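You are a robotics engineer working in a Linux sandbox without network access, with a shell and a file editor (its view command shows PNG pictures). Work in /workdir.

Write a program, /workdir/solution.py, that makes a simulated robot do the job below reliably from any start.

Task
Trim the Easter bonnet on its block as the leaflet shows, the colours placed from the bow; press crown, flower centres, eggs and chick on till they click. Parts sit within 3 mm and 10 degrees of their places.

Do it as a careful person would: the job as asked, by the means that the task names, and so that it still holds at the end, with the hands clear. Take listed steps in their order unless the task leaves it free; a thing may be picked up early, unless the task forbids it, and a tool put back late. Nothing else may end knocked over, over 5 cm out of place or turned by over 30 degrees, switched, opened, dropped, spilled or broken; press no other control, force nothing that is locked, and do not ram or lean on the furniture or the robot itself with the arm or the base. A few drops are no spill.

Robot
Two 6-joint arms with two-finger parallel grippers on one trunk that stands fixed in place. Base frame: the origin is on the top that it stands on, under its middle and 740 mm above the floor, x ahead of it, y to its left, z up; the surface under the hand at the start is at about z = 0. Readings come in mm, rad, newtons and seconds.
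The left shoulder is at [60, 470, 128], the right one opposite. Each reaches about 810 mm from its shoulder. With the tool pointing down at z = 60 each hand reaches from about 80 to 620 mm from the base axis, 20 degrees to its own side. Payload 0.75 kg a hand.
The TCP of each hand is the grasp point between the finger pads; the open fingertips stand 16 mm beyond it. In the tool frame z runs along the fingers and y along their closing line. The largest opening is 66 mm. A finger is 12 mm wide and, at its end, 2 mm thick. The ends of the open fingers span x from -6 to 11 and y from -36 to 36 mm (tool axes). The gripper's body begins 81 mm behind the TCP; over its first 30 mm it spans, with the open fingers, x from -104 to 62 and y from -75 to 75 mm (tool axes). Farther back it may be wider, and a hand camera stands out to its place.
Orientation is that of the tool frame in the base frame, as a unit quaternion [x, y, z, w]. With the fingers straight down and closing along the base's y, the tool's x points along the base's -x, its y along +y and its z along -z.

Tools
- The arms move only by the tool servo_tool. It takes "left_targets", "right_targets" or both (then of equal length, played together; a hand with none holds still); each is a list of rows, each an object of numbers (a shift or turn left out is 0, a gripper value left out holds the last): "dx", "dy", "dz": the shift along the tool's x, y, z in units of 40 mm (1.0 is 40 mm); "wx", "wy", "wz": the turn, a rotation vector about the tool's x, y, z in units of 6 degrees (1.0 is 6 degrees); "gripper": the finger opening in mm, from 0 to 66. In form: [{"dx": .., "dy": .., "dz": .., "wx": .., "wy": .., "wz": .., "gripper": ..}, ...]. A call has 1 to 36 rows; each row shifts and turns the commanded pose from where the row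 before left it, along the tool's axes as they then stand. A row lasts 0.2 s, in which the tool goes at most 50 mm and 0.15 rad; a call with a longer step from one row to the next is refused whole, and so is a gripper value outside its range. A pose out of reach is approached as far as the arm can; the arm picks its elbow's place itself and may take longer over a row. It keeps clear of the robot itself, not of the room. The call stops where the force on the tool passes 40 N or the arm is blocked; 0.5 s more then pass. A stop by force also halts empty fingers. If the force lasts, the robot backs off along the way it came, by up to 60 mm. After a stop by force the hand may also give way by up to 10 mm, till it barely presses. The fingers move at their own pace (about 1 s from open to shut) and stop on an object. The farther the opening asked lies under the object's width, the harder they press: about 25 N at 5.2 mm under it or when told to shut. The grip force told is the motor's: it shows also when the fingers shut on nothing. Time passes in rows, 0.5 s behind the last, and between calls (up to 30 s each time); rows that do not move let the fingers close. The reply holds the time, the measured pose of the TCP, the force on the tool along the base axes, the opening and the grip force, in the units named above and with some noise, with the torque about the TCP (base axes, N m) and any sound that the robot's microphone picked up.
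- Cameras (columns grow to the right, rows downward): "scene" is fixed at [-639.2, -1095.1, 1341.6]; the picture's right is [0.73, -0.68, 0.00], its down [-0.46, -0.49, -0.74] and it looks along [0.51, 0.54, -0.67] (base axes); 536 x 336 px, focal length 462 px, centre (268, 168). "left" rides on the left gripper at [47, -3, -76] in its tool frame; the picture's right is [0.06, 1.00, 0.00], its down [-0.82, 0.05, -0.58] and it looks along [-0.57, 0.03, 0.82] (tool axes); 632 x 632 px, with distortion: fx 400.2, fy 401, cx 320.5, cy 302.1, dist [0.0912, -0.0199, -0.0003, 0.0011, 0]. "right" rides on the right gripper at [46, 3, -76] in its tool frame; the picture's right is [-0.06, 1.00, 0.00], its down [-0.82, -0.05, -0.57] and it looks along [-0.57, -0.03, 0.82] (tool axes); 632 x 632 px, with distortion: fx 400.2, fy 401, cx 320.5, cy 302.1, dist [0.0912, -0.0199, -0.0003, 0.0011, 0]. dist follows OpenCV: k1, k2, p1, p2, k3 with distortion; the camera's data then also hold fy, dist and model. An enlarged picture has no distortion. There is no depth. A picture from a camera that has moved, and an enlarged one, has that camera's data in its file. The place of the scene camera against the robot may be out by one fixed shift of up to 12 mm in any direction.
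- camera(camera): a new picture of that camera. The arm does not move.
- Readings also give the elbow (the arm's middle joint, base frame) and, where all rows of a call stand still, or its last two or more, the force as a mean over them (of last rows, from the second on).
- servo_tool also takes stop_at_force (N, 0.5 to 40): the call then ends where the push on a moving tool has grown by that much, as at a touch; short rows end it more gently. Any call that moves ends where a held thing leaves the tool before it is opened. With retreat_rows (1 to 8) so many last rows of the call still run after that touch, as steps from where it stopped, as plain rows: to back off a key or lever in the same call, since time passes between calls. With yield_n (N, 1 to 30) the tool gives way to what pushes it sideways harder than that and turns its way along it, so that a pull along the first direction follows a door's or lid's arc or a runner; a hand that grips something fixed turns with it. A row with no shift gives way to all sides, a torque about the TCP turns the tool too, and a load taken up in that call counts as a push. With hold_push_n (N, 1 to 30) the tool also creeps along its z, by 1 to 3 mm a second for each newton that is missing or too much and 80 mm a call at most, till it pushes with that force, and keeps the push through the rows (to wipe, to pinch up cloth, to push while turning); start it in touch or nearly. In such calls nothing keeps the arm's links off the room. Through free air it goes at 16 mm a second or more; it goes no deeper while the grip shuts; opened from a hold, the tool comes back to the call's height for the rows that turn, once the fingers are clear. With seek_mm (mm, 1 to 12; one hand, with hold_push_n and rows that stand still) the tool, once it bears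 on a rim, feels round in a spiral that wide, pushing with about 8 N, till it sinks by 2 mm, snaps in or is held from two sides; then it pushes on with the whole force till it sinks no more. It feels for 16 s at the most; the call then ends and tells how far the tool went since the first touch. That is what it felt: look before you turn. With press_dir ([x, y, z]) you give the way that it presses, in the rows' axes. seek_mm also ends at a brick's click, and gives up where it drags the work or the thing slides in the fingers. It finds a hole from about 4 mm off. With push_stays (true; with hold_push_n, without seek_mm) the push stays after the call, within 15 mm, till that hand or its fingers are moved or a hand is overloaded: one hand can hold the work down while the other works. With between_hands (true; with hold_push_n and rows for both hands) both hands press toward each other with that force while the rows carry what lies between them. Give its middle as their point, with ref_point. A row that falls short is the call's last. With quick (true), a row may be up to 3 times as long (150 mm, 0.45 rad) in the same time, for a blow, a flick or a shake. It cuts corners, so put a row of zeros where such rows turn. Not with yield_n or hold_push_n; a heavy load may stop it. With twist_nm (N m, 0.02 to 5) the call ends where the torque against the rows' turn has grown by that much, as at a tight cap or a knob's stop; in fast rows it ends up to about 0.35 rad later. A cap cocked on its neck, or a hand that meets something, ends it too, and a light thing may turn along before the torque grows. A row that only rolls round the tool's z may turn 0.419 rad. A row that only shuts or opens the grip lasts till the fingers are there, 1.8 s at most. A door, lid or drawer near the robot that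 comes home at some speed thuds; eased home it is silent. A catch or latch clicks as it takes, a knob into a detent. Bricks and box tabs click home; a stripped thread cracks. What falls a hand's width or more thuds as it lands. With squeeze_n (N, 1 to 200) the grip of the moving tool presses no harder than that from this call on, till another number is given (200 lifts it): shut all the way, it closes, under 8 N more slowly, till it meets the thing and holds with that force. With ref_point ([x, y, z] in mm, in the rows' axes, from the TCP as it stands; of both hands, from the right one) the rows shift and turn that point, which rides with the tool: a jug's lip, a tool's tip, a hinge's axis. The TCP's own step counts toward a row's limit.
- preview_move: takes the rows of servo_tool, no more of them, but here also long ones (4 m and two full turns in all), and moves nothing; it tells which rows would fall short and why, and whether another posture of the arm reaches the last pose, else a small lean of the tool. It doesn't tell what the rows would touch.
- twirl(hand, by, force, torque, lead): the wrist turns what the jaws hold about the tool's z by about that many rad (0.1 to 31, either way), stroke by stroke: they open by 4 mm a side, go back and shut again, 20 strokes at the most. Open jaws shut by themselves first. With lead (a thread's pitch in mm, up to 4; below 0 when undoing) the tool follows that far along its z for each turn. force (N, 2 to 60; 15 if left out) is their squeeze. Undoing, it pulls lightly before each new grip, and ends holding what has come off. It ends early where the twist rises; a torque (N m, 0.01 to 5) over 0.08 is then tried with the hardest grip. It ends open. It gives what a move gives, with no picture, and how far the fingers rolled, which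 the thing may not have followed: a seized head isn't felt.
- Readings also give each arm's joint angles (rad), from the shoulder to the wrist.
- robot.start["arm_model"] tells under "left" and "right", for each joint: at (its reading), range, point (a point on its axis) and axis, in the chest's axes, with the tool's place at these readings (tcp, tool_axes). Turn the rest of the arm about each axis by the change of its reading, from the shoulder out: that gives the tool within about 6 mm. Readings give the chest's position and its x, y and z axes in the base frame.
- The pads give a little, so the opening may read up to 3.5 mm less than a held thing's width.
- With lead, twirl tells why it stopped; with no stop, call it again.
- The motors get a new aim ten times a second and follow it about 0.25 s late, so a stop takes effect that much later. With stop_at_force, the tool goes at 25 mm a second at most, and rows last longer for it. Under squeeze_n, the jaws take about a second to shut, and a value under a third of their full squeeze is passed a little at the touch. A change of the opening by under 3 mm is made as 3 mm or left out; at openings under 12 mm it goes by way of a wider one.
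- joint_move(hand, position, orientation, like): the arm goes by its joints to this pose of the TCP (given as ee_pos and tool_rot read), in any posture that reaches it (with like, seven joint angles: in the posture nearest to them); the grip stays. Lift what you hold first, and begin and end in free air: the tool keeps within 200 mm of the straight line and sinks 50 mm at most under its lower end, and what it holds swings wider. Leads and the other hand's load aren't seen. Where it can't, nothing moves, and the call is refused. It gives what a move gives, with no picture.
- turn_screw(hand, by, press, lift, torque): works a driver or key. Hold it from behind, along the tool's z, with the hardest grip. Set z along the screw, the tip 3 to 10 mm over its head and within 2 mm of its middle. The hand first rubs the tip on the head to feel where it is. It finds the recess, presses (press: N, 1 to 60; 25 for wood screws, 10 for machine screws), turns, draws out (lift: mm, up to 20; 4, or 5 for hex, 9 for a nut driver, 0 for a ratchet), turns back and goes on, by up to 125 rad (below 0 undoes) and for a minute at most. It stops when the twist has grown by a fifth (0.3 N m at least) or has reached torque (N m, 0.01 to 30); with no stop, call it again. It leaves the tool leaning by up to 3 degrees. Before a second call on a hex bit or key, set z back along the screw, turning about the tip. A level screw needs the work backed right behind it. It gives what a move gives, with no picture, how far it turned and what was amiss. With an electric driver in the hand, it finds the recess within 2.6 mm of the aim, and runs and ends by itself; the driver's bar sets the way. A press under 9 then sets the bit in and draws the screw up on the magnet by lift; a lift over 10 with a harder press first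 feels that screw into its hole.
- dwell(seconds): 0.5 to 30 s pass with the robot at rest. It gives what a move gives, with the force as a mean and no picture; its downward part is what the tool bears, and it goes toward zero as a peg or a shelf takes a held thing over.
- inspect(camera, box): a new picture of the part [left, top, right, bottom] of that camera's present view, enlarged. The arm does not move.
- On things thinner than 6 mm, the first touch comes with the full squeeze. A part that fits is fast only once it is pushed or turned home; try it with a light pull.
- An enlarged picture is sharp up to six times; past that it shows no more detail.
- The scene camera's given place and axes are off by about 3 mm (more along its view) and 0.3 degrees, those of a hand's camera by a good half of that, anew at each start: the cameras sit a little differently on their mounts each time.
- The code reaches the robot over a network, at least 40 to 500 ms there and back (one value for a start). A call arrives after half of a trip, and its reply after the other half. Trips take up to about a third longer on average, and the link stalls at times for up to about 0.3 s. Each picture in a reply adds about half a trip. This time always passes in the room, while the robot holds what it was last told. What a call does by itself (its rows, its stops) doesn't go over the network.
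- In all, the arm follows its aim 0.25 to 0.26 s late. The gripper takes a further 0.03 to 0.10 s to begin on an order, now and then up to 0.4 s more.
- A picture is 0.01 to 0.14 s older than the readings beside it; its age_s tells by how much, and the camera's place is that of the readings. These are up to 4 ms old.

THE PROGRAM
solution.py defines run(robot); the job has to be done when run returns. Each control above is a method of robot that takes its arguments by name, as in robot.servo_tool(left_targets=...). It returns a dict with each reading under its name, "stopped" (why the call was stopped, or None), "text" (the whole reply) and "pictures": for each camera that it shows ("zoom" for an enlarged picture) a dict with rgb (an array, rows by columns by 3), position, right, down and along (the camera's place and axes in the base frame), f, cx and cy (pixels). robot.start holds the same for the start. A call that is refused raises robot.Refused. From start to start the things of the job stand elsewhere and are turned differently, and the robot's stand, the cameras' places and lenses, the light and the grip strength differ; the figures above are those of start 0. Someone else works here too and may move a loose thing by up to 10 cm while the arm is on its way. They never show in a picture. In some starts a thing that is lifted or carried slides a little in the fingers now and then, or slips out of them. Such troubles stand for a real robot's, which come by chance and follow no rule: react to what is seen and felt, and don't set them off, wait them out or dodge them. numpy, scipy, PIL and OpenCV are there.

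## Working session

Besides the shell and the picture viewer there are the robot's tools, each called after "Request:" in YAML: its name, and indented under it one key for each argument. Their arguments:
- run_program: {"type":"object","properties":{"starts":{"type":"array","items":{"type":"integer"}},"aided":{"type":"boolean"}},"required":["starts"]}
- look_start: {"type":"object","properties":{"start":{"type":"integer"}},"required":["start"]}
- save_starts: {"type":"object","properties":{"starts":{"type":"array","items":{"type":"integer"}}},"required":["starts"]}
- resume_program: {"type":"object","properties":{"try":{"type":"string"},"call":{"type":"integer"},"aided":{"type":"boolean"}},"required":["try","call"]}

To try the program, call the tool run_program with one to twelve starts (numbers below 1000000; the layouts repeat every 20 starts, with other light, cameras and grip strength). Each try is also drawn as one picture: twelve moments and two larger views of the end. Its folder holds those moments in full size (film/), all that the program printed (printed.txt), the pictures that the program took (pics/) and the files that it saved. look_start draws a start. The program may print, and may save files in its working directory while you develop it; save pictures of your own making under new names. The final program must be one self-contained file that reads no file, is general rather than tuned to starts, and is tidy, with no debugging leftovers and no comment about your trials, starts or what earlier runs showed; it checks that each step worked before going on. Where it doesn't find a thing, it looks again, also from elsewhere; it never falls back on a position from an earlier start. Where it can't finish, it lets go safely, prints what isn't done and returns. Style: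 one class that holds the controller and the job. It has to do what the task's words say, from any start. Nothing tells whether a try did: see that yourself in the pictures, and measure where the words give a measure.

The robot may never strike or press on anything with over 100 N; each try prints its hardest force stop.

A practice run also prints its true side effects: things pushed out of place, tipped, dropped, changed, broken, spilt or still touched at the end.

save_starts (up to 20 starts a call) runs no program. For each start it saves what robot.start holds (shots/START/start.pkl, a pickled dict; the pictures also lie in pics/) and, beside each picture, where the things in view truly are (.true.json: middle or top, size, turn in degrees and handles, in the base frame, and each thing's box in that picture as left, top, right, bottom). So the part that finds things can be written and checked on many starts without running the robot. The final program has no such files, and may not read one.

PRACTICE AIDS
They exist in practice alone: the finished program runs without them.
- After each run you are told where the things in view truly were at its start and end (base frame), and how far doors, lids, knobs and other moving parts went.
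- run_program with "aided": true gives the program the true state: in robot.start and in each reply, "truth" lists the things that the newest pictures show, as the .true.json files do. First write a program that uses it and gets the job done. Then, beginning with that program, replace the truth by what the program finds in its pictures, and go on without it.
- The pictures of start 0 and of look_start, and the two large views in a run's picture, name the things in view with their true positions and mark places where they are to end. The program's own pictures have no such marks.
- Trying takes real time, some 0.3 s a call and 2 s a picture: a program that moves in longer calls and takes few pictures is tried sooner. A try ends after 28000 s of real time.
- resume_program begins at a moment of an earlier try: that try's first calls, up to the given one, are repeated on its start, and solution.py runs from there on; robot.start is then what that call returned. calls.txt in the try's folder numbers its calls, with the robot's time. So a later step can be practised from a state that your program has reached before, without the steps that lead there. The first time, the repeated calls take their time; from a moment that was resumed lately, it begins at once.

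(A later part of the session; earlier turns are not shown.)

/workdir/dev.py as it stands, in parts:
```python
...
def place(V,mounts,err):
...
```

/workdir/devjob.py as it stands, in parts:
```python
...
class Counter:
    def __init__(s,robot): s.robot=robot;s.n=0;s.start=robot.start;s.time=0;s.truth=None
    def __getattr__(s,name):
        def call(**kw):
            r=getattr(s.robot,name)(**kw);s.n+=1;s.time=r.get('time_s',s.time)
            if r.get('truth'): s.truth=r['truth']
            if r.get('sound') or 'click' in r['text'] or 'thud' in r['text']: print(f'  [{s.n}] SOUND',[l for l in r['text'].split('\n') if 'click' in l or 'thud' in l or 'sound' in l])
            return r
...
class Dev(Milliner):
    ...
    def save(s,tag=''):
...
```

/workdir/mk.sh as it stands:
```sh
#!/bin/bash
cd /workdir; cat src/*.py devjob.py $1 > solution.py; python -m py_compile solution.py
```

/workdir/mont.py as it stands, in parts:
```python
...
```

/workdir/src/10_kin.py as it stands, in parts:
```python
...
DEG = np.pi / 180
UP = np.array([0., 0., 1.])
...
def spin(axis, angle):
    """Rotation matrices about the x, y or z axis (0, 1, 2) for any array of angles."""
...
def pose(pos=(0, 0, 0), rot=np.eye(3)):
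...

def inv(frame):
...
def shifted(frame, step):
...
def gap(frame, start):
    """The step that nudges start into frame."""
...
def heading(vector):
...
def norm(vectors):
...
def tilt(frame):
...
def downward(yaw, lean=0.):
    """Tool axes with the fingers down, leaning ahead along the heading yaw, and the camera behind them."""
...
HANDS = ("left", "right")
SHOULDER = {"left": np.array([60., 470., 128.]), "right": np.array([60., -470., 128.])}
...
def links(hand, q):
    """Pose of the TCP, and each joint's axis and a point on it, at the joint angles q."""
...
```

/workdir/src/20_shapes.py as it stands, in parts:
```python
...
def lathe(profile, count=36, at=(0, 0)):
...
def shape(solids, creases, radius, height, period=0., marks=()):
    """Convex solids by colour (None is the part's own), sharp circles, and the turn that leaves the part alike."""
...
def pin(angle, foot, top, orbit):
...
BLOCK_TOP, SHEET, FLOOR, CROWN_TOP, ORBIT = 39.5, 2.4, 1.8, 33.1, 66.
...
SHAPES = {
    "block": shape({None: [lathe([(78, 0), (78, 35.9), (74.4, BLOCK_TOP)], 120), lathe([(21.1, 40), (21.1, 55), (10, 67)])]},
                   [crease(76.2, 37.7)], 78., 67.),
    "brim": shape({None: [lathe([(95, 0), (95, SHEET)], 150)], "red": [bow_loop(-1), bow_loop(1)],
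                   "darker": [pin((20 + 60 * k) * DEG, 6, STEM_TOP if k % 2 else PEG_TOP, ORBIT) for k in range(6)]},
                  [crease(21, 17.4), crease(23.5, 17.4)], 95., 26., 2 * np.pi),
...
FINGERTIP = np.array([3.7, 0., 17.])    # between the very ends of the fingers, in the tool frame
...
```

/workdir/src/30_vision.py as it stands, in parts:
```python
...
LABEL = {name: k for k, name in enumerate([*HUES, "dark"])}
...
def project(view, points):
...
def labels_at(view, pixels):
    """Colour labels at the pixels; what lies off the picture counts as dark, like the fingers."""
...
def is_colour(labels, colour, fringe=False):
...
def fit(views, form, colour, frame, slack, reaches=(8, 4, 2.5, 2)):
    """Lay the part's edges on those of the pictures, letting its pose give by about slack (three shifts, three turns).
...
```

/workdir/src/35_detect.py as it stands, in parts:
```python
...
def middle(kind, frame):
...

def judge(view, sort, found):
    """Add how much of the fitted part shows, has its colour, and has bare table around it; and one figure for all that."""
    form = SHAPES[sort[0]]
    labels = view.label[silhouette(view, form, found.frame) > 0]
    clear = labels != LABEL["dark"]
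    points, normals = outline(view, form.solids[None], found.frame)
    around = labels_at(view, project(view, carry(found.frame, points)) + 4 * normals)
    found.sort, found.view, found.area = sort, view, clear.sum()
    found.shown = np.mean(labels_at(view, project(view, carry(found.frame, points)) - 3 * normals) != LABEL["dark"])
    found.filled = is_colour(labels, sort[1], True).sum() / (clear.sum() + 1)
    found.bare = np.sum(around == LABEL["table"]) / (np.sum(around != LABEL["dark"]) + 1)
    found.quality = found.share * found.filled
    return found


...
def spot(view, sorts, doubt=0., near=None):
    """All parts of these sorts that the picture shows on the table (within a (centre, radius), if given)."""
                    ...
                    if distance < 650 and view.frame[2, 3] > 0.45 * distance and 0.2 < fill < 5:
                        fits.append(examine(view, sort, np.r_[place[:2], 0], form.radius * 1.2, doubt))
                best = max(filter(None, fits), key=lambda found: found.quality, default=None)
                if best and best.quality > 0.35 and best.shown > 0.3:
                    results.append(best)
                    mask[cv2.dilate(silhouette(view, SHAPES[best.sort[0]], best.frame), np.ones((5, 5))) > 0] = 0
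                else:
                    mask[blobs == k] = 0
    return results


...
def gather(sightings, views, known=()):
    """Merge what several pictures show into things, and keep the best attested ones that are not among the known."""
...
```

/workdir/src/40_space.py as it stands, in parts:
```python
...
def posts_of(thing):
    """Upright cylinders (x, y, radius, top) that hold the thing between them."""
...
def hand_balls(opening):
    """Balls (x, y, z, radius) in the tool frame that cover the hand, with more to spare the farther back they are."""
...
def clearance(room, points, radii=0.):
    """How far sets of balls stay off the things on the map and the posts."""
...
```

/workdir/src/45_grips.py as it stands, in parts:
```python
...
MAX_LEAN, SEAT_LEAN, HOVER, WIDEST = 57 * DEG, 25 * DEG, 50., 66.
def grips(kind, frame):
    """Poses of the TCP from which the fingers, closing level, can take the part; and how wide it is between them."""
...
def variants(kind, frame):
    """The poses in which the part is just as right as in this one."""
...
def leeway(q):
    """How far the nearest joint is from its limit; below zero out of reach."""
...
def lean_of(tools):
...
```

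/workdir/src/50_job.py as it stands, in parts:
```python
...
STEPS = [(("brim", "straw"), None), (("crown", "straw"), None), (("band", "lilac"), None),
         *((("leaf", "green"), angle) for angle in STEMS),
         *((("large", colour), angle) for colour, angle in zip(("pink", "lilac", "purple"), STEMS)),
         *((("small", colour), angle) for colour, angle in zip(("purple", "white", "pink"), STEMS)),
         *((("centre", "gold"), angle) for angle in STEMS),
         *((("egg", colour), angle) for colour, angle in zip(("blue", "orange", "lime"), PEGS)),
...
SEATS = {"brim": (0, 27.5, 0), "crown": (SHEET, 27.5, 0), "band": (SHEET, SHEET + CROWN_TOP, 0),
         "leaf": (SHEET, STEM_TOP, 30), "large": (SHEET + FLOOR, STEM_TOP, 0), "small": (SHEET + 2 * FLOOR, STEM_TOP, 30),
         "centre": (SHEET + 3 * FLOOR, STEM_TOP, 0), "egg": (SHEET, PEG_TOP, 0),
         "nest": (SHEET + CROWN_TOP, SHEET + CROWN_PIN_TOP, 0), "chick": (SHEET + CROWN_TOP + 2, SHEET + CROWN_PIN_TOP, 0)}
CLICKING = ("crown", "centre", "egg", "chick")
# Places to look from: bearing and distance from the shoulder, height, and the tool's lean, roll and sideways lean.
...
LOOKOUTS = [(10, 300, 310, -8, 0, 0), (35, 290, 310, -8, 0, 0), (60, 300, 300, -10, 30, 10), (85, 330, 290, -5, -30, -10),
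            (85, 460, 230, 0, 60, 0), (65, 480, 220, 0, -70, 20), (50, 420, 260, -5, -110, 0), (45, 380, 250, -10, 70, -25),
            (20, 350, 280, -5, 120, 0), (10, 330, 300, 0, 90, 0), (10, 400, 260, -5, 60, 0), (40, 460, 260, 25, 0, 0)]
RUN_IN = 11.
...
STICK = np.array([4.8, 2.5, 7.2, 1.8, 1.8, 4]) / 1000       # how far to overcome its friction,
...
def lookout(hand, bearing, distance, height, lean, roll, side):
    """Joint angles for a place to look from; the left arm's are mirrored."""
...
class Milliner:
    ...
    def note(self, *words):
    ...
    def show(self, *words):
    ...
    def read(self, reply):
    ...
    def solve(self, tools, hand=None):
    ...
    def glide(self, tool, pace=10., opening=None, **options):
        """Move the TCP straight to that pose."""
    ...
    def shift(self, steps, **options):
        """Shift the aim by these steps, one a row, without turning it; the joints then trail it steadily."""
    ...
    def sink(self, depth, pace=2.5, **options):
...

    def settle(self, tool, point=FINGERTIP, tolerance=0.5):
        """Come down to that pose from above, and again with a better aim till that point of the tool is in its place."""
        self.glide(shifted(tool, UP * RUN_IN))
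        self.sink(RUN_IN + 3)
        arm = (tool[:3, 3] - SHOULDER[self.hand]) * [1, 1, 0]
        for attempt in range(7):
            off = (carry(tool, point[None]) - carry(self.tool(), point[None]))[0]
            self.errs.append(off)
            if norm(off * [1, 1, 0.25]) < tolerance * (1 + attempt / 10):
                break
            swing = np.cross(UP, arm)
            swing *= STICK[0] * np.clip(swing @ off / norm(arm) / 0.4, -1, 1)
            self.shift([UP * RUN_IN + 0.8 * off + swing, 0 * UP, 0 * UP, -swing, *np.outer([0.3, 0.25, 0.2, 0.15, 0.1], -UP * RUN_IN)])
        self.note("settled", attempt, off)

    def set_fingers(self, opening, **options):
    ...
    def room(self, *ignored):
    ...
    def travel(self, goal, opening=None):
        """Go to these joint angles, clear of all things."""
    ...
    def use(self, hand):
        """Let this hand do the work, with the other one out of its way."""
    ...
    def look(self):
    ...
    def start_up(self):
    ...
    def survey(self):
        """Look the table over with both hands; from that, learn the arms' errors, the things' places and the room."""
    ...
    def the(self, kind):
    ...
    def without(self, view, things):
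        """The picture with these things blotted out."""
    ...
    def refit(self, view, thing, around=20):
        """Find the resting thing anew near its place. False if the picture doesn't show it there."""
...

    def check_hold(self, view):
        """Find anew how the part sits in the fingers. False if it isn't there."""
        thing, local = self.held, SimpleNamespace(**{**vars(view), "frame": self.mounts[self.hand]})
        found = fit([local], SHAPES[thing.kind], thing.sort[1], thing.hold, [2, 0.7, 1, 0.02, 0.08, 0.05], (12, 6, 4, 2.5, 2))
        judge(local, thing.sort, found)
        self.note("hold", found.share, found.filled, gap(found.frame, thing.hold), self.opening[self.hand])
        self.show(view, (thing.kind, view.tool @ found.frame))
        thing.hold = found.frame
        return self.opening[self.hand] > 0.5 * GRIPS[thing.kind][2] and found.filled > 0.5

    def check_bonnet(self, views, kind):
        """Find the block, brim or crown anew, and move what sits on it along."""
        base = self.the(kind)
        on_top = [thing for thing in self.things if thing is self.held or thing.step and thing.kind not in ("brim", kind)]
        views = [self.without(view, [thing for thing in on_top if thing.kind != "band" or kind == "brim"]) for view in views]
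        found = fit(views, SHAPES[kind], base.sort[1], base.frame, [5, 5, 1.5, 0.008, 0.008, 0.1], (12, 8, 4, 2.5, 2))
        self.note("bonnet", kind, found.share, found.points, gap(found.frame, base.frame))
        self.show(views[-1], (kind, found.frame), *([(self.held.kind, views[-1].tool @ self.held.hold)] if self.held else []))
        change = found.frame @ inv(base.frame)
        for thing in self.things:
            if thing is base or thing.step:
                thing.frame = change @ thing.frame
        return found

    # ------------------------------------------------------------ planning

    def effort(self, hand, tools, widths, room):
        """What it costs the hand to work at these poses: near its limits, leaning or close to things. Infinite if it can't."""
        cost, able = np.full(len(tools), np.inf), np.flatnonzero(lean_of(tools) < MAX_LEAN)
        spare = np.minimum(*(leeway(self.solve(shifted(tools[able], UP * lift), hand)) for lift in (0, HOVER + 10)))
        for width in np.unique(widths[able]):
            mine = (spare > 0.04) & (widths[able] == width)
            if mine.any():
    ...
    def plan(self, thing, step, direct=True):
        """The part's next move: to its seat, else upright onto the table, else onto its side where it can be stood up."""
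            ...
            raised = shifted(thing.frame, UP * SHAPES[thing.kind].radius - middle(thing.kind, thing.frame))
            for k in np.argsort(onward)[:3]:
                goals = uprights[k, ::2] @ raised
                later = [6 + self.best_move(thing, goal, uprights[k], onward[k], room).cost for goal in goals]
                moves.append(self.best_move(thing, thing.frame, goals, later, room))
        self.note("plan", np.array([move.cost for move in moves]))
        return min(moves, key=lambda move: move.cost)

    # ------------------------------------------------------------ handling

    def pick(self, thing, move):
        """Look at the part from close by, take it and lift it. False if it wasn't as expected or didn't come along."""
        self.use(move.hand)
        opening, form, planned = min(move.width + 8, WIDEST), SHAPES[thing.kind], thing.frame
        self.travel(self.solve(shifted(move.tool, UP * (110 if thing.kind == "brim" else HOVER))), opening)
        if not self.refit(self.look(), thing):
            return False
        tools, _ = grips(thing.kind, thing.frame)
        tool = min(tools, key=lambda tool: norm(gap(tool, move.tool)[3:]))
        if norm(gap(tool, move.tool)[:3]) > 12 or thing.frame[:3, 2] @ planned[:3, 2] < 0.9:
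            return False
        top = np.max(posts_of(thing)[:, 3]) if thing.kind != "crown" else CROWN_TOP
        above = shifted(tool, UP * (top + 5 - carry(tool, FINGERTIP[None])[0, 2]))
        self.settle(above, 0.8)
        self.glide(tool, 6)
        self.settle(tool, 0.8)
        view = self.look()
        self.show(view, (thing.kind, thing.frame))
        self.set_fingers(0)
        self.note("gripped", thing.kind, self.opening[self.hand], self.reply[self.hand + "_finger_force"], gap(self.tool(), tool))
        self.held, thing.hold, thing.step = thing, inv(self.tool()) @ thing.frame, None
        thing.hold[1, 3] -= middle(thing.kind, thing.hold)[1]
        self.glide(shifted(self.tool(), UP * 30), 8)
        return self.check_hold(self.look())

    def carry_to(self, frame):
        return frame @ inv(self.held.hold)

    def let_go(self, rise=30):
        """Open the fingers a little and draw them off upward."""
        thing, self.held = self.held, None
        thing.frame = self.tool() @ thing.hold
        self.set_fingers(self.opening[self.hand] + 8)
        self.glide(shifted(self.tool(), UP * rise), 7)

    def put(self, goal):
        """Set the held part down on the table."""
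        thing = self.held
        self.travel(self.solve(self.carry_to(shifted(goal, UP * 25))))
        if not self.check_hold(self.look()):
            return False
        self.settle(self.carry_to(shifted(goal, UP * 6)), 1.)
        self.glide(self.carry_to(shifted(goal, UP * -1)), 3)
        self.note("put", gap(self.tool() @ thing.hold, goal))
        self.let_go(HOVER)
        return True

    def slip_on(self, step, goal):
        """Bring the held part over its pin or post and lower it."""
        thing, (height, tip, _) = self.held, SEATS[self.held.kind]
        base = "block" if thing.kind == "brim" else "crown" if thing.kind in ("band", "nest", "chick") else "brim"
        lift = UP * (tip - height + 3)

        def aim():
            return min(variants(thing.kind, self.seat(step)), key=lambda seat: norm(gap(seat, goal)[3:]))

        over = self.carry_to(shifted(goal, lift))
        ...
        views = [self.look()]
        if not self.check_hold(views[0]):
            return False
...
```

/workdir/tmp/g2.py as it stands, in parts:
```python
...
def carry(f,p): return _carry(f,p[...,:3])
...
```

```bash
cd /workdir; python - <<'EOF'
s=open('src/50_job.py').read()
s=s.replace('''        self.glide(shifted(tool, UP * RUN_IN))
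        self.sink(RUN_IN + 3)
        arm = (tool[:3, 3] - SHOULDER[self.hand]) * [1, 1, 0]
''','''        self.glide(shifted(tool, UP * RUN_IN))
        q, arm = self.q[self.hand], (tool[:3, 3] - SHOULDER[self.hand]) * [1, 1, 0]
        trail = gap(*links(self.hand, q + np.outer([1, 0], STICK * [0, 1, 1, 0, -1, 0]))[0])[:3]
        self.shift([(trail - UP * RUN_IN) / 5] * 5)
''').replace("            self.errs.append(off)\n","")
s=s.replace('''    def settle(self''','''    def lower(self, tool, beyond=0.):
        """Sink to the height of that pose, leaning on what is in the way with a few newtons at most. How much is left to go."""
        spent = 0
        for _ in range(3):
            left = self.tool()[2, 3] - tool[2, 3]
            depth = min(left + beyond, left + 7 - spent)
            if depth < 0.8:
                break
            self.sink(depth)
            spent += depth - left + self.tool()[2, 3] - tool[2, 3]
        return self.tool()[2, 3] - tool[2, 3]

    def settle(self''')
a=s.index('    def check_bonnet'); b=s.index('    # ------------------------------------------------------------ planning')
s=s[:a]+'''    def check_bonnet(self, views, kind):
        """Find the block, brim or crown anew, and move what sits on it along."""
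        base, frame = self.the(kind), self.the(kind).frame
        on_top = [thing for thing in self.things if thing is self.held or thing.step and thing.kind not in ("brim", kind)]
        masked = [self.without(view, on_top) for view in views]
        slack = [5, 5, 1.5, 0.008, 0.008, 0.1]
        if kind == "brim":
            frame = fit(masked, shape({None: SHAPES[kind].solids[None]}, [], 0, 0), "straw", frame, slack, (12, 6, 3)).frame
            frame = frame @ pose(rot=spin(2, brim_turn(masked, frame)))
            masked = [self.without(view, [thing for thing in on_top if thing is self.held or thing.kind not in CUPS]) for view in views]
        found = fit(masked, SHAPES[kind], base.sort[1], frame, slack, (5, 3, 2, 2) if kind == "brim" else (12, 8, 4, 2.5, 2))
        self.note("bonnet", kind, found.share, found.points, gap(found.frame, base.frame) * [1, 1, 1, 57, 57, 57])
        self.show(views[-1], (kind, found.frame), *([(self.held.kind, views[-1].tool @ self.held.hold)] if self.held else []))
        change = found.frame @ inv(base.frame)
        for thing in self.things:
            if thing is base or thing.step:
                thing.frame = change @ thing.frame
        return found

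'''+s[b:]
a=s.index('    # ------------------------------------------------------------ handling')
s=s[:a]+'''    # ------------------------------------------------------------ handling

    def pick(self, thing, move):
        """Look at the part from close by, take it and lift it. False if it wasn't as expected or didn't come along."""
        self.use(move.hand)
        opening, planned = min(move.width + 8, WIDEST), thing.frame
        self.travel(self.solve(shifted(move.tool, UP * (110 if thing.kind == "brim" else HOVER))), opening)
        if not self.refit(self.look(), thing):
            return False
        tools, _ = grips(thing.kind, thing.frame)
        tool = min(tools, key=lambda tool: norm(gap(tool, move.tool)[3:]))
        if norm(gap(tool, move.tool)[:3]) > 12 or thing.frame[:3, 2] @ planned[:3, 2] < 0.9:
            return False
        top = np.max(posts_of(thing)[:, 3]) if thing.kind != "crown" else CROWN_TOP
        self.settle(shifted(tool, UP * (top + 5 - carry(tool, FINGERTIP[None])[0, 2])), tolerance=0.7)
        left = self.lower(tool)
        self.show(self.look(), (thing.kind, thing.frame))
        self.set_fingers(0)
        self.note("gripped", thing.kind, left, self.opening[self.hand], self.reply[self.hand + "_finger_force"], gap(self.tool(), tool)[:3])
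        self.held, thing.hold, thing.step = thing, inv(self.tool()) @ thing.frame, None
        thing.hold[1, 3] -= middle(thing.kind, thing.hold)[1]
        self.slide(UP * 30, 8)
        return self.check_hold(self.look())

    def slide(self, step, pace=10.):
        return self.glide(shifted(self.tool(), step), pace)

    def carry_to(self, frame):
        return frame @ inv(self.held.hold)

    def let_go(self, rise=HOVER):
        """Open the fingers a little and draw them off upward."""
        thing, self.held = self.held, None
        thing.frame = self.tool() @ thing.hold
        self.set_fingers(self.opening[self.hand] + 8)
        self.slide(UP * rise, 7)

    def put(self, goal):
        """Set the held part down on the table."""
        thing = self.held
        self.travel(self.solve(self.carry_to(shifted(goal, UP * 25))))
        if not self.check_hold(self.look()):
            return False
        self.glide(self.carry_to(shifted(goal, UP * 8)))
        self.note("put", self.lower(self.carry_to(goal), 1.5), gap(self.tool() @ thing.hold, goal))
        self.let_go()
        return self.refit(self.look(), thing)

    def slip_on(self, step, goal):
        """Bring the held part over its pin or post and lower it to its seat. False if it doesn't get there."""
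        thing, (height, tip, _) = self.held, SEATS[self.held.kind]
        base = "block" if thing.kind == "brim" else "crown" if thing.kind in ("band", "nest", "chick") else "brim"

        def over(lift):
            seat = min(variants(thing.kind, self.seat(step)), key=lambda seat: norm(gap(seat, goal)[3:]))
            return self.carry_to(shifted(seat, UP * lift))

        clear = tip - height
        for attempt in range(4):
            ahead = -over(0)[:3, 0] * [1, 1, 0] * (SHAPES[thing.kind].radius * (base != "block") + 8)
            self.travel(self.solve(shifted(over(clear + 23), ahead)))
            views = [self.look()]
            if not self.check_hold(views[0]):
                return False
            if base != "block":
                self.check_bonnet(views, base)
            self.glide(over(clear + 20))
            self.glide(over(clear + 10))
            views.append(self.look())
            if not self.check_hold(views[-1]):
                return False
            if base != "block":
                self.check_bonnet(views, base)
            self.settle(over(clear + 4), thing.hold[:3, 3])
            left = self.lower(over(clear - 8))
            self.note("entered", left, gap(self.tool(), over(clear - 8))[:3], self.reply[self.hand + "_force"])
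            if left < 4:
                left = self.lower(over(0), 1.5)
                held = self.check_hold(self.look())
                self.note("lowered", left, gap(self.tool(), over(0)) * [1, 1, 1, 57, 57, 57], self.reply[self.hand + "_force"])
                if held and norm(gap(self.tool(), over(0))[:3]) < 4:
                    return True
            self.glide(shifted(self.tool(), UP * (over(clear + 15)[2, 3] - self.tool()[2, 3])), 5)
        return False

    def press(self):
        """Push the held part down, harder and harder, till it clicks."""
        start = self.tool()
        for _ in range(9):
            pushed = self.sink(4)
            self.note("press", gap(self.tool(), start)[:3], self.reply[self.hand + "_force"])
            if "click" in self.reply["text"] or not pushed:
                break
        clicked = "click" in self.reply["text"]
        self.glide(self.tool())
        return clicked

    # ------------------------------------------------------------ the steps

    def trim(self, step):
        """Put the step's part in its place."""
        for _ in range(6):
            choices = [(self.plan(thing, step), thing) for thing in self.things if thing.sort == step[0] and not thing.step]
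            move, thing = min(choices, key=lambda choice: choice[0].cost)
            self.note("move", step, move.cost, move.seating, lean_of(move.tool) / DEG, thing.frame[:3, 3])
            if not self.pick(thing, move):
                if self.held:
                    raise RuntimeError("pick")
                continue
            if not move.seating:
                self.put(move.goal)
            elif self.slip_on(step, move.goal):
                if thing.kind in CLICKING:
                    self.press()
                self.let_go()
                thing.step = step
                self.show(self.look(), (thing.kind, thing.frame))
                return
            else:
                raise RuntimeError("slip")
        raise RuntimeError("tries")
'''
s=s.replace('CLICKING = ("crown", "centre", "egg", "chick")','CLICKING, CUPS = ("crown", "centre", "egg", "chick"), ("leaf", "large", "small")')
open('src/50_job.py','w').write(s)
s=open('src/35_detect.py').read()
s=s.replace('''def judge(view''','''def brim_turn(views, frame):
    """How far the brim is turned from that pose, by where the pictures show its bow and its pins."""
    turns, score = np.arange(-60, 61) * DEG / 3, 0
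    pins = [lathe([(1.2, z) for z in range(4, 18, 3)], 4, pin[:12, :2].mean(0)) for pin in SHAPES["brim"].solids["darker"]]
    bow = np.array([[83.2 + x, y, 6] for x in (-2, 0, 2) for y in range(-9, 10, 2)])
    for view in views:
        for points, colour in ((np.vstack(pins[::2]), "brown"), (np.vstack(pins[1::2]), "green"), (bow, "red")):
            labels = labels_at(view, project(view, carry(frame @ pose(rot=spin(2, turns)), points)))
            score = score + np.sum(is_colour(labels, colour) + 0.3 * (labels == LABEL["dark"]), 1)
    return turns[np.argmax(np.convolve(score, [1, 2, 3, 2, 1], "same") - 100 * np.abs(turns))]


def judge(view''')
open('src/35_detect.py','w').write(s)
s=open('devjob.py').read()
a=s.index("            if r.get('sound')");b=s.index("            return r\n")
s=s[:a]+'''            odd=[l for l in r['text'].split('\\n') if l.strip() and not l.startswith(('left_','right_','time_s','chest','truth'))]
            if odd and name!='camera' and odd!=s.odd: print(f'  [{s.n}] TEXT',str(odd)[:300],[k for k in r if not k.startswith(('left_','right_','time_s','chest','truth','text','stopped','pictures'))])
            if name!='camera': s.odd=odd
'''+s[b:]
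s=s.replace("s.truth=None","s.truth=None;s.odd=None")
open('devjob.py','w').write(s)
EOF
cat > exp/e20.py <<'EOF'
def run(robot):
    m=Dev(robot);m.start_up();m.survey();m.save('survey')
    for step in STEPS[:4]:
        m.trim(step);m.save()
EOF
./mk.sh exp/e20.py
```

```text
(no output)
```

Request:
run_program:
  starts: [1]
  aided: true

```text
start 1: the program crashed; ended at 177 s after 66 calls; force stops 0; side effects: hat brim is still touched; picture: runs/029_start1/film.png
truly, at the start (base frame, mm): wooden hat block middle [333.0, 22.0, 34.0], turned -109.0 degrees; bonnet brim middle [273.0, 273.0, 13.0], turned 158.0 degrees; lilac hatband middle [484.0, 201.0, 7.0], turned 101.0 degrees; yarn nest middle [496.0, 314.0, 7.0], turned 171.0 degrees; felt leaf ring middle [232.0, -133.0, 6.0], turned -94.0 degrees; large pink flower middle [404.0, -320.0, 9.0], turned -6.0 degrees; small purple flower middle [444.0, -392.0, 9.0], turned 35.0 degrees; felt leaf ring middle [215.0, -341.0, 6.0], turned -99.0 degrees; large lilac flower middle [292.0, -342.0, 9.0], turned 165.0 degrees; small white flower middle [154.0, -62.0, 9.0], turned -121.0 degrees; felt leaf ring middle [141.0, -223.0, 6.0], turned 149.0 degrees; large purple flower middle [307.0, -158.0, 9.0], turned -5.0 degrees; small pink flower middle [283.0, -244.0, 9.0], turned -179.0 degrees; bonnet crown middle [480.0, 63.0, 26.0], turned -98.0 degrees; felt chick middle [480.0, 393.0, 12.0], turned 7.0 degrees; flower centre middle [419.0, 244.0, 8.0], turned -168.0 degrees
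truly, at the end (base frame, mm): wooden hat block middle [333.0, 22.0, 34.0], turned -109.0 degrees; bonnet brim middle [275.0, 342.0, 41.0], turned 161.0 degrees; lilac hatband middle [484.0, 201.0, 7.0], turned 101.0 degrees; yarn nest middle [496.0, 314.0, 7.0], turned 171.0 degrees; felt leaf ring middle [232.0, -133.0, 6.0], turned -94.0 degrees; large pink flower middle [404.0, -320.0, 9.0], turned -6.0 degrees; small purple flower middle [444.0, -392.0, 9.0], turned 35.0 degrees; felt leaf ring middle [215.0, -341.0, 6.0], turned -99.0 degrees; large lilac flower middle [292.0, -342.0, 9.0], turned 165.0 degrees; small white flower middle [154.0, -62.0, 9.0], turned -121.0 degrees; felt leaf ring middle [141.0, -223.0, 6.0], turned 149.0 degrees; large purple flower middle [307.0, -158.0, 9.0], turned -5.0 degrees; small pink flower middle [283.0, -244.0, 9.0], turned -179.0 degrees; bonnet crown middle [480.0, 63.0, 26.0], turned -98.0 degrees; felt chick middle [480.0, 393.0, 12.0], turned 7.0 degrees; flower centre middle [419.0, 244.0, 8.0], turned -168.0 degrees
l's z of: [2.443, -3.491]"] ["right joints allow a turn about the tool's z of"]
  [35] TEXT ["right joints allow a turn about the tool's z of: [3.491, -2.443]"] ["right joints allow a turn about the tool's z of"]
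  [37] TEXT ["right joints allow a turn about the tool's z of: [1.92, -4.014]"] ["right joints allow a turn about the tool's z of"]
  [39] TEXT ["right joints allow a turn about the tool's z of: [4.363, -1.745]"] ["right joints allow a turn about the tool's z of"]
  [41] TEXT ["right joints allow a turn about the tool's z of: [4.887, -1.047]"] ["right joints allow a turn about the tool's z of"]
  [43] TEXT ["right joints allow a turn about the tool's z of: [2.618, -3.316]"] ["right joints allow a turn about the tool's z of"]
  [44] TEXT ["right joints allow a turn about the tool's z of: [1.571, -4.363]"] ["right joints allow a turn about the tool's z of"]
  [46] TEXT ["right joints allow a turn about the tool's z of: [0.873, -5.061]"] ["right joints allow a turn about the tool's z of"]
  [48] TEXT ["right joints allow a turn about the tool's z of: [1.396, -4.538]"] ["right joints allow a turn about the tool's z of"]
  [50] TEXT ["right joints allow a turn about the tool's z of: [1.92, -4.014]"] ["right joints allow a turn about the tool's z of"]
  [52] TEXT ["right joints allow a turn about the tool's z of: [2.967, -2.967]"] ["right joints allow a turn about the tool's z of"]
[54 134s r] checkpoint survey
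[54 134s r] move (('brim', 'straw'), None) 2.46 True 0.0 [272.34 273.57  -0.14]
[54 134s r] route 3 3
[55 152s l] route 948 948
  [56] TEXT ["left joints allow a turn about the tool's z of: [1.222, -4.887]"] ["left joints allow a turn about the tool's z of"]
  [57] TEXT ["left joints allow a turn about the tool's z of: [0.698, -5.236]"] ["left joints allow a turn about the tool's z of"]
[58 163s l] refit brim [0.9 0.9] [ 1.3  -0.47  0.41  0.01  0.   -0.  ] 0.86
[61 170s l] settled 1 [-0.04 -0.42 -0.15]
[64 175s l] gripped brim -0.52 2.4 33.5 [-0.03  1.95 -1.69]
[66 177s l] hold 0.1 0.64 [ 0.14 -0.29 -0.04  0.01  0.01 -0.01] 2.4
Traceback (most recent call last):
  File "solution.py", line 1439, in run
    m.trim(step);m.save()
    ~~~~~~^^^^^^
  File "solution.py", line 1385, in trim
    raise RuntimeError("pick")
RuntimeError: pick
```

```bash
cd /workdir; python mont.py 3 0.6 runs/029_start1/d_*.jpg; sed -i "s/if l.strip() and not l.startswith/if l.strip() and 'joints allow' not in l and not l.startswith/; s/,\[k for k in r if not k.startswith(('left_','right_','time_s','chest','truth','text','stopped','pictures'))\]/,[k for k in r if not k.startswith(('left','right','time_s','chest','truth','text','stopped','pictures'))]/" devjob.py
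```

```text
(no output)
```

View /workdir/tmp/m.png

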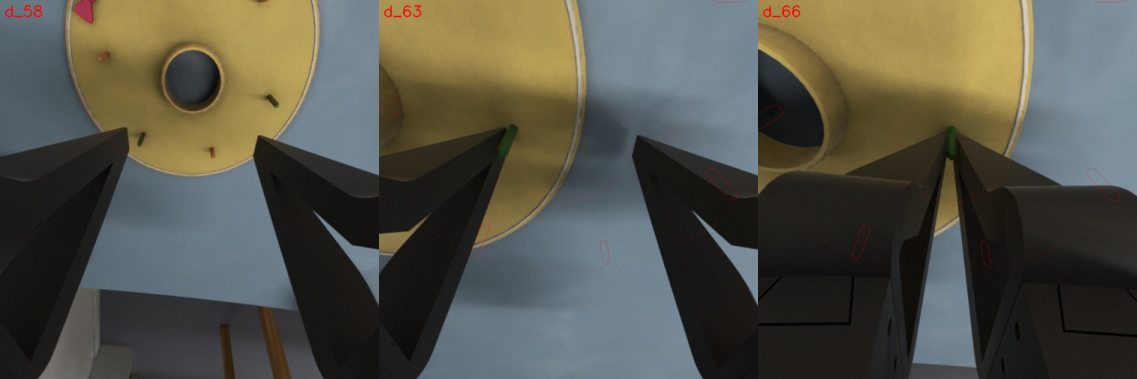

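```bash
cd /workdir; python mont.py 3 0.6 runs/015_start1/d_66.jpg runs/015_start1/d_68.jpg runs/015_start1/d_76.jpg
```

```text
(no output)
```

View /workdir/tmp/m.png

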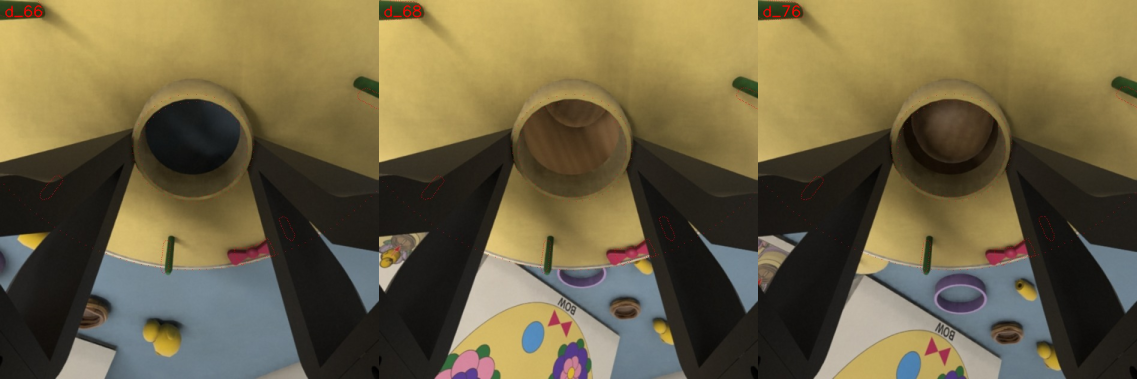

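```bash
cd /workdir; python - <<'EOF'
s=open('src/50_job.py').read()
a=s.index('    def pick(self'); b=s.index('    def slide(self')
s=s[:a]+'''    def pick(self, thing, move):
        """Look at the part from close by, take it and lift it. False if it wasn't as expected or didn't come along."""
        self.use(move.hand)
        planned, tool = thing.frame, move.tool
        top = np.max(posts_of(thing)[:, 3]) if thing.kind != "crown" else CROWN_TOP
        above = UP * (top + 6 - carry(tool, FINGERTIP[None])[0, 2])
        self.travel(self.solve(shifted(tool, UP * (110 if thing.kind == "brim" else HOVER))), min(move.width + 8, WIDEST))
        for stage in range(4):
            if not self.refit(self.look(), thing):
                self.find(thing)
                return False
            aimed, tool = tool, min(grips(thing.kind, thing.frame)[0], key=lambda tool: norm(gap(tool, move.tool)[3:]))
            if norm(gap(tool, move.tool)[:3]) > 12 or thing.frame[:3, 2] @ planned[:3, 2] < 0.9:
                return False
            if stage and norm(gap(tool, aimed)[:2]) < 1:
                break
            self.settle(shifted(tool, above), tolerance=0.7)
        left = self.lower(tool)
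        if left > 2.5 or not self.refit(self.look(), thing, 4):
            self.slide(above + UP * 10)
            return False
        self.set_fingers(0)
        self.note("gripped", thing.kind, left, self.opening[self.hand], self.reply[self.hand + "_finger_force"], gap(self.tool(), tool)[:3])
        self.held, thing.hold, thing.step = thing, inv(self.tool()) @ thing.frame, None
        thing.hold[1, 3] -= middle(thing.kind, thing.hold)[1]
        if abs(self.opening[self.hand] - move.width) > 7:
            self.let_go()
            return False
        self.slide(UP * 30, 8)
        return self.check_hold(self.look())

'''+s[b:]
s=s.replace('''    def check_hold(self''','''    def overlook(self, hand, place, height):
        """Joint angles from which the hand's camera has that place between the picture's top and the fingers, if any."""
        bearing = heading(place - SHOULDER[hand])
        for lean in np.array([-5, 10, 25, 40]) * DEG:
            rot = downward(bearing, lean)
            q = self.solve(pose(place * [1, 1, 0] - rot[:, 2] * height / np.cos(lean) + 0.15 * height * rot[:, 0], rot), hand)
            if leeway(q) > 0.1 and clearance(self.room(), carry(links(hand, q)[0], hand_balls(WIDEST)[:, :3]), 50) > 0:
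                return q

    def find(self, thing):
        """Look for a thing that isn't where it was: round about there, and then all over the table."""
        hands = sorted(HANDS, key=lambda hand: hand != self.hand)[bool(self.held):]
        places = [(hand, self.overlook(hand, thing.frame[:3, 3], height)) for hand in hands for height in (150, 250)]
        places += [(hand, lookout(hand, *place)) for hand in hands for place in LOOKOUTS]
        others, views, sightings = [other for other in self.things if other is not thing], [], []
        for hand, q in places:
            if q is not None:
                self.use(hand)
                self.travel(q, WIDEST)
                views.append(self.look())
                sightings += spot(views[-1], [thing.sort])
                for found in gather(sightings, views, others):
                    self.note("found", thing.sort, found.score, found.frame[:3, 3], tilt(found.frame) / DEG)
                    thing.frame = found.frame
                    return
        raise RuntimeError(f"the {thing.sort[1]} {thing.kind} is nowhere to be seen")

    def check_hold(self''')
s=s.replace("        for _ in range(6):\n            choices","        for _ in range(8):\n            choices")
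open('src/50_job.py','w').write(s)
EOF
cat > exp/r.py <<'EOF'
def run(robot):
    m=Dev(robot,'/workdir/runs/CK')
    for step in STEPS[:LAST]:
        if not any(t.step==step for t in m.things): m.trim(step);m.save()
EOF
cat > rs.sh <<'EOF'
#!/bin/bash
# rs.sh RUNDIR CALL LAST
cd /workdir; sed "s#CK#$1/ck_$2.pkl#; s#LAST#$3#" exp/r.py > exp/x.py; ./mk.sh exp/x.py
EOF
chmod +x rs.sh; ./rs.sh 029_start1 54 4
```

```text
(no output)
```

Request:
resume_program:
  try: "029_start1"
  call: 54
  aided: true

```text
start 1: the program crashed; ended at 439 s after 173 calls; force stops 1, the hardest at 43 N; side effects: hat band is still touched; picture: runs/030_start1/film.png
truly, at the start (base frame, mm): wooden hat block middle [333.0, 22.0, 34.0], turned -109.0 degrees; bonnet brim middle [273.0, 273.0, 13.0], turned 158.0 degrees; lilac hatband middle [484.0, 201.0, 7.0], turned 101.0 degrees; yarn nest middle [496.0, 314.0, 7.0], turned 171.0 degrees; felt leaf ring middle [232.0, -133.0, 6.0], turned -94.0 degrees; large pink flower middle [404.0, -320.0, 9.0], turned -6.0 degrees; small purple flower middle [444.0, -392.0, 9.0], turned 35.0 degrees; felt leaf ring middle [215.0, -341.0, 6.0], turned -99.0 degrees; large lilac flower middle [292.0, -342.0, 9.0], turned 165.0 degrees; small white flower middle [154.0, -62.0, 9.0], turned -121.0 degrees; felt leaf ring middle [141.0, -223.0, 6.0], turned 149.0 degrees; large purple flower middle [307.0, -158.0, 9.0], turned -5.0 degrees; small pink flower middle [283.0, -244.0, 9.0], turned -179.0 degrees; bonnet crown middle [480.0, 63.0, 26.0], turned -98.0 degrees; felt chick middle [480.0, 393.0, 12.0], turned 7.0 degrees; flower centre middle [419.0, 244.0, 8.0], turned -168.0 degrees
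truly, at the end (base frame, mm): bonnet brim middle [334.0, 21.0, 53.0], turned 81.0 degrees; lilac hatband middle [334.0, 19.0, 107.0], turned 94.0 degrees; yarn nest middle [496.0, 314.0, 7.0], turned 171.0 degrees; felt leaf ring middle [232.0, -133.0, 6.0], turned -94.0 degrees; large pink flower middle [404.0, -320.0, 9.0], turned -6.0 degrees; small purple flower middle [444.0, -392.0, 9.0], turned 35.0 degrees; felt leaf ring middle [215.0, -341.0, 6.0], turned -99.0 degrees; large lilac flower middle [292.0, -342.0, 9.0], turned 165.0 degrees; small white flower middle [154.0, -62.0, 9.0], turned -121.0 degrees; felt leaf ring middle [141.0, -223.0, 6.0], turned 149.0 degrees; large purple flower middle [307.0, -158.0, 9.0], turned -5.0 degrees; small pink flower middle [283.0, -244.0, 9.0], turned -179.0 degrees; bonnet crown middle [334.0, 21.0, 69.0], turned -108.0 degrees; felt chick middle [480.0, 393.0, 12.0], turned 7.0 degrees; flower centre middle [419.0, 244.0, 8.0], turned -168.0 degrees; blue felt egg middle [357.0, -219.0, 12.0], turned 133.0 degrees
26  0.25 -2.47]
[172 346s l] settled 3 [ 0.26 -0.53 -0.51]
[175 350s l] entered -0.13 [ 1.06  1.11 -0.13] [2.2, -1.5, 1.7]
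[178 354s l] hold 0.33 0.26 [-0.11  0.05 -0.11 -0.01 -0.01  0.  ] 60.5
[178 354s l] lowered 3.85 [ 1.67  0.8   3.99 -2.84 -1.38  0.06] [0.6, -0.9, 16.5]
[179 357s l] route 93 93
[181 360s l] hold 0.6 0.66 [ 0.09 -0.03  0.12  0.    0.    0.  ] 60.5
[181 360s l] bonnet crown 0.95 77.0 [ 0.88  1.2  -1.23 -0.17  0.14 -0.78]
[184 364s l] hold 0.59 0.68 [ 0.01 -0.01  0.01  0.    0.   -0.  ] 60.5
[184 364s l] bonnet crown 0.57 131.0 [-0.76 -0.45  0.53 -0.04  0.24 -1.96]
[188 372s l] settled 2 [-0.02 -0.45  0.65]
[191 376s l] entered 1.6 [1.1  0.08 1.6 ] [-0.6, -1.3, 3.0]
[194 380s l] hold 0.31 0.26 [-0.12  0.02 -0.12 -0.   -0.01 -0.  ] 60.5
[194 380s l] lowered 4.39 [ 0.95  0.04  4.55 -2.65 -0.93  0.3 ] [-0.4, 0.4, 17.4]
[195 384s l] route 93 93
[197 386s l] hold 0.59 0.65 [0.1  0.01 0.12 0.   0.01 0.01] 60.5
[197 386s l] bonnet crown 0.89 80.0 [ 0.37 -0.27 -0.23  0.15 -0.02 -0.84]
[200 391s l] hold 0.58 0.68 [ 0.03 -0.02  0.01  0.    0.   -0.  ] 60.5
[200 391s l] bonnet crown 0.58 136.0 [-0.33 -0.21  0.85  0.1  -0.03 -1.62]
[205 403s l] settled 3 [0.25 0.44 0.29]
[208 406s l] entered 2.59 [ 1.29 -0.21  2.59] [1.1, -1.5, 4.4]
[211 410s l] hold 0.33 0.26 [ 0.02  0.01 -0.04 -0.    0.01 -0.01] 60.5
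[211 410s l] lowered 3.59 [ 1.45  0.07  3.6  -2.34 -1.94  0.47] [0.2, 1.5, 17.4]
[212 414s l] route 90 90
[214 417s l] hold 0.6 0.68 [ 0.01  0.02  0.04 -0.    0.   -0.  ] 60.5
[214 417s l] bonnet crown 0.96 77.0 [ 0.09  0.79 -1.26  0.13  0.11  1.11]
[217 422s l] hold 0.57 0.68 [ 0.04 -0.02  0.    0.    0.   -0.01] 60.5
[217 422s l] bonnet crown 0.57 128.0 [-0.57  0.07  1.41  0.17  0.28 -0.78]
[220 428s l] settled 1 [-0.45  0.08  0.29]
[222 431s l] entered 0.67 [ 1.11 -0.23  0.67] [2.4, -3.7, 1.9]
[226 435s l] hold 0.32 0.25 [-0.01  0.04  0.03 -0.   -0.    0.01] 60.5
[226 435s l] lowered 3.25 [ 1.53 -0.44  3.23 -2.94 -1.56  0.01] [-0.6, 2.2, 15.2]
Traceback (most recent call last):
  File "solution.py", line 1475, in run
    if not any(t.step==step for t in m.things): m.trim(step);m.save()
                                                ~~~~~~^^^^^^
  File "solution.py", line 1433, in trim
    raise RuntimeError("slip")
RuntimeError: slip
```

```bash
cd /workdir; head -62 runs/030_start1/printed.txt | cut -c1-230; ls runs/030_start1/*.jpg runs/030_start1/ck* | xargs -n1 basename | tr '\n' ' '
```

```text
[54 0s r] move (('brim', 'straw'), None) 2.46 True 0.0 [272.34 273.57  -0.14]
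[54 0s r] route 3 3
[55 136s l] route 948 948
[58 147s l] refit brim [0.9  0.89] [ 1.07 -0.62  0.56  0.    0.   -0.  ] 0.84
[62 157s l] settled 2 [-0.09 -0.3   0.65]
[63 157s l] refit brim [0.] [ 5.12 -1.31 -0.21  0.   -0.   -0.  ] 0.54
[63 157s l] route 745 745
[66 167s l] found ('brim', 'straw') 0.79 [273.53 364.5    0.09] 0.29
[66 167s l] move (('brim', 'straw'), None) 2.18 True 0.0 [273.53 364.5    0.09]
[66 167s l] route 694 694
[69 176s l] refit brim [0.88 0.89] [ 0.05 -0.01  0.63 -0.   -0.    1.08] 0.86
[72 183s l] settled 1 [-0.27 -0.16  0.28]
[73 183s l] refit brim [0.87 0.87] [ 0.39 -0.25 -0.14 -0.    0.    0.02] 0.58
[75 186s l] refit brim [0.83 0.76] [ 0.44  0.34 -0.07 -0.   -0.    0.  ] 0.44
[76 188s l] gripped brim -0.09 46.5 32.2 [ 0.11  0.6  -1.08]
[78 190s l] hold 0.84 0.94 [-0.08 -0.49  0.19  0.    0.   -0.  ] 46.5
[78 190s l] route 391 391
[80 197s l] hold 0.76 0.9 [-0.25 -0.13  0.18  0.01 -0.01 -0.  ] 46.5
[83 200s l] hold 0.69 0.9 [-0.15  0.06  0.18 -0.01  0.   -0.  ] 46.5
[85 203s l] settled 0 [0.15 0.18 1.23]
[88 206s l] entered -1.55 [-0.56  0.72 -1.55] [3.2, -5.5, 1.3]
[91 210s l] hold 0.81 0.87 [-0.37  0.23  0.41  0.   -0.   -0.01] 46.5
[91 210s l] lowered 1.12 [ 0.01  0.45  0.71 -0.96 -0.72  0.58] [-0.1, 0.2, 6.1]
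[94 214s l] checkpoint 
[94 214s l] move (('crown', 'straw'), None) 2.59 True 12.0 [481.64  63.99  -0.41]
[94 214s l] route 1153 1153
[97 228s l] refit crown [0.96 0.96] [ 0.43 -0.12  1.26 -0.01  0.    0.02] 1.0
[103 240s l] settled 4 [-0.08  0.07  0.81]
[104 240s l] refit crown [0.97 0.97] [-0.31  0.68  0.15  0.01 -0.   -0.02] 1.0
[107 247s l] move (('crown', 'straw'), None) 2.59 True 12.0 [481.77  64.55   0.99]
[107 247s l] route 11 11
[109 248s l] refit crown [0.96 0.96] [-0.2  -0.18 -0.14 -0.    0.01  0.06] 1.0
[113 256s l] settled 2 [ 0.27 -0.22  0.89]
[114 256s l] refit crown [0.96 0.96] [ 0.3   0.25  0.12  0.   -0.01 -0.05] 1.0
[117 260s l] refit crown [0.97 0.97] [ 0.05 -0.37 -0.02  0.   -0.    0.01] 0.95
[118 262s l] gripped crown 1.61 53.5 32.6 [-0.87  0.64 -0.75]
[120 264s l] hold 0.98 0.98 [ 1.33  0.04 -0.    0.    0.01  0.  ] 53.5
[120 264s l] route 242 242
[122 269s l] hold 0.97 0.98 [ 0.73  0.29  0.25 -0.01  0.03 -0.02] 53.5
[122 269s l] bonnet brim 0.96 64.0 [-0.07  0.35 -0.5   0.62  0.59  1.18]
[125 273s l] hold 0.96 0.98 [-0.01  0.03  0.01 -0.    0.   -0.  ] 53.5
[125 273s l] bonnet brim 0.8 136.0 [-0.05 -0.07  0.25  0.38  0.01  0.03]
[130 283s l] settled 3 [-0.21 -0.14  1.84]
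[132 285s l] entered -0.19 [-0.63  0.44 -0.19] [1.4, -1.0, 2.1]
  [133] TEXT ['heard: snap'] ['heard']
[136 289s l] hold 0.93 0.98 [-0.   -0.03 -0.05  0.   -0.   -0.01] 53.5
[136 289s l] lowered 0.12 [ 0.04  0.36  0.18 -1.14 -0.51  0.39] [1.3, -3.4, 11.6]
[137 290s l] press [ 0.   -0.   -0.21] [0.0, -1.6, 14.5]
[138 291s l] press [ 0.12 -0.3  -0.82] [-0.4, -0.5, 16.2]
[139 292s l] press [ 0.13 -0.3  -1.02] [-2.0, 0.8, 21.4]
[140 293s l] press [ 0.13 -0.31 -1.25] [-1.7, 2.7, 22.8]
[141 294s l] press [-0.15 -0.51 -1.56] [-4.4, 4.6, 27.7]
[142 295s l] press [-0.05 -0.61 -1.67] [-4.5, 5.5, 30.4]
[143 296s l] press [ 0.06 -0.91 -1.77] [-7.1, 9.4, 33.5]
  [144] TEXT ['stops so far: 1, the hardest at 43 N', 'stopped in row 2 (left hand): the force on the tool passed its limit at 43 N (the readings are from after the stop); the commanded pose is now the measured one'] ['stops so fa
[144 297s l] stopped stopped in row 2 (left hand): the force on the tool passed its limit at 43 N (the readings are from after the stop); the commanded pose is now the measured one
[144 297s l] press [ 0.56 -0.71 -1.77] [-0.5, 0.3, 1.7]
  [145] TEXT ['stops so far: 1, the hardest at 43 N'] ['stops so far']
[148 303s l] checkpoint 
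[148 303s l] move (('band', 'lilac'), None) 3.31 True 0.0 [484.6  202.85   0.12]
[148 303s l] route 250 250
[150 307s l] refit band [0.81 0.81] [ 0.39  0.54  0.14 -0.    0.01  0.01] 1.0
ck_148.pkl ck_94.pkl d_104.jpg d_109.jpg d_114.jpg d_117.jpg d_120.jpg d_122.jpg d_125.jpg d_136.jpg d_148.jpg d_150.jpg d_156.jpg d_159.jpg d_162.jpg d_164.jpg d_167.jpg d_178.jpg d_181.jpg d_184.jpg d_194.jpg d_197.jpg d_200.jpg d_211.jpg d_214.jpg d_217.jpg d_226.jpg d_58.jpg d_63.jpg d_69.jpg d_73.jpg d_75.jpg d_78.jpg d_80.jpg d_83.jpg d_91.jpg d_94.jpg d_97.jpg 
```

```bash
cd /workdir; sed -n '63,72p' runs/030_start1/printed.txt | cut -c1-200; python mont.py 3 0.62 runs/030_start1/d_{125,159,162,164,167,178}.jpg
```

```text
[155 318s l] settled 3 [ 0.24 -0.24  0.56]
[156 318s l] refit band [0.86 0.85] [ 0.15 -0.22  0.06 -0.   -0.    0.  ] 1.0
[159 321s l] refit band [0.77 0.77] [ 0.12  0.03 -0.11  0.    0.    0.01] 0.93
[160 323s l] gripped band -0.34 60.5 32.6 [-1.39  2.6  -1.73]
[162 325s l] hold 0.61 0.85 [ 0.46  0.13 -0.71 -0.01 -0.   -0.01] 60.5
[162 325s l] route 361 361
[164 331s l] hold 0.59 0.66 [ 0.03  0.02 -0.04 -0.    0.    0.  ] 60.5
[164 331s l] bonnet crown 0.89 93.0 [-1.29 -1.21 -4.49 -0.09  0.07  0.19]
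[167 336s l] hold 0.59 0.68 [ 0.02 -0.02  0.01  0.    0.    0.01] 60.5
[167 336s l] bonnet crown 0.54 135.0 [-0.54  0.03  1.44  0.26  0.25 -2.47]
```

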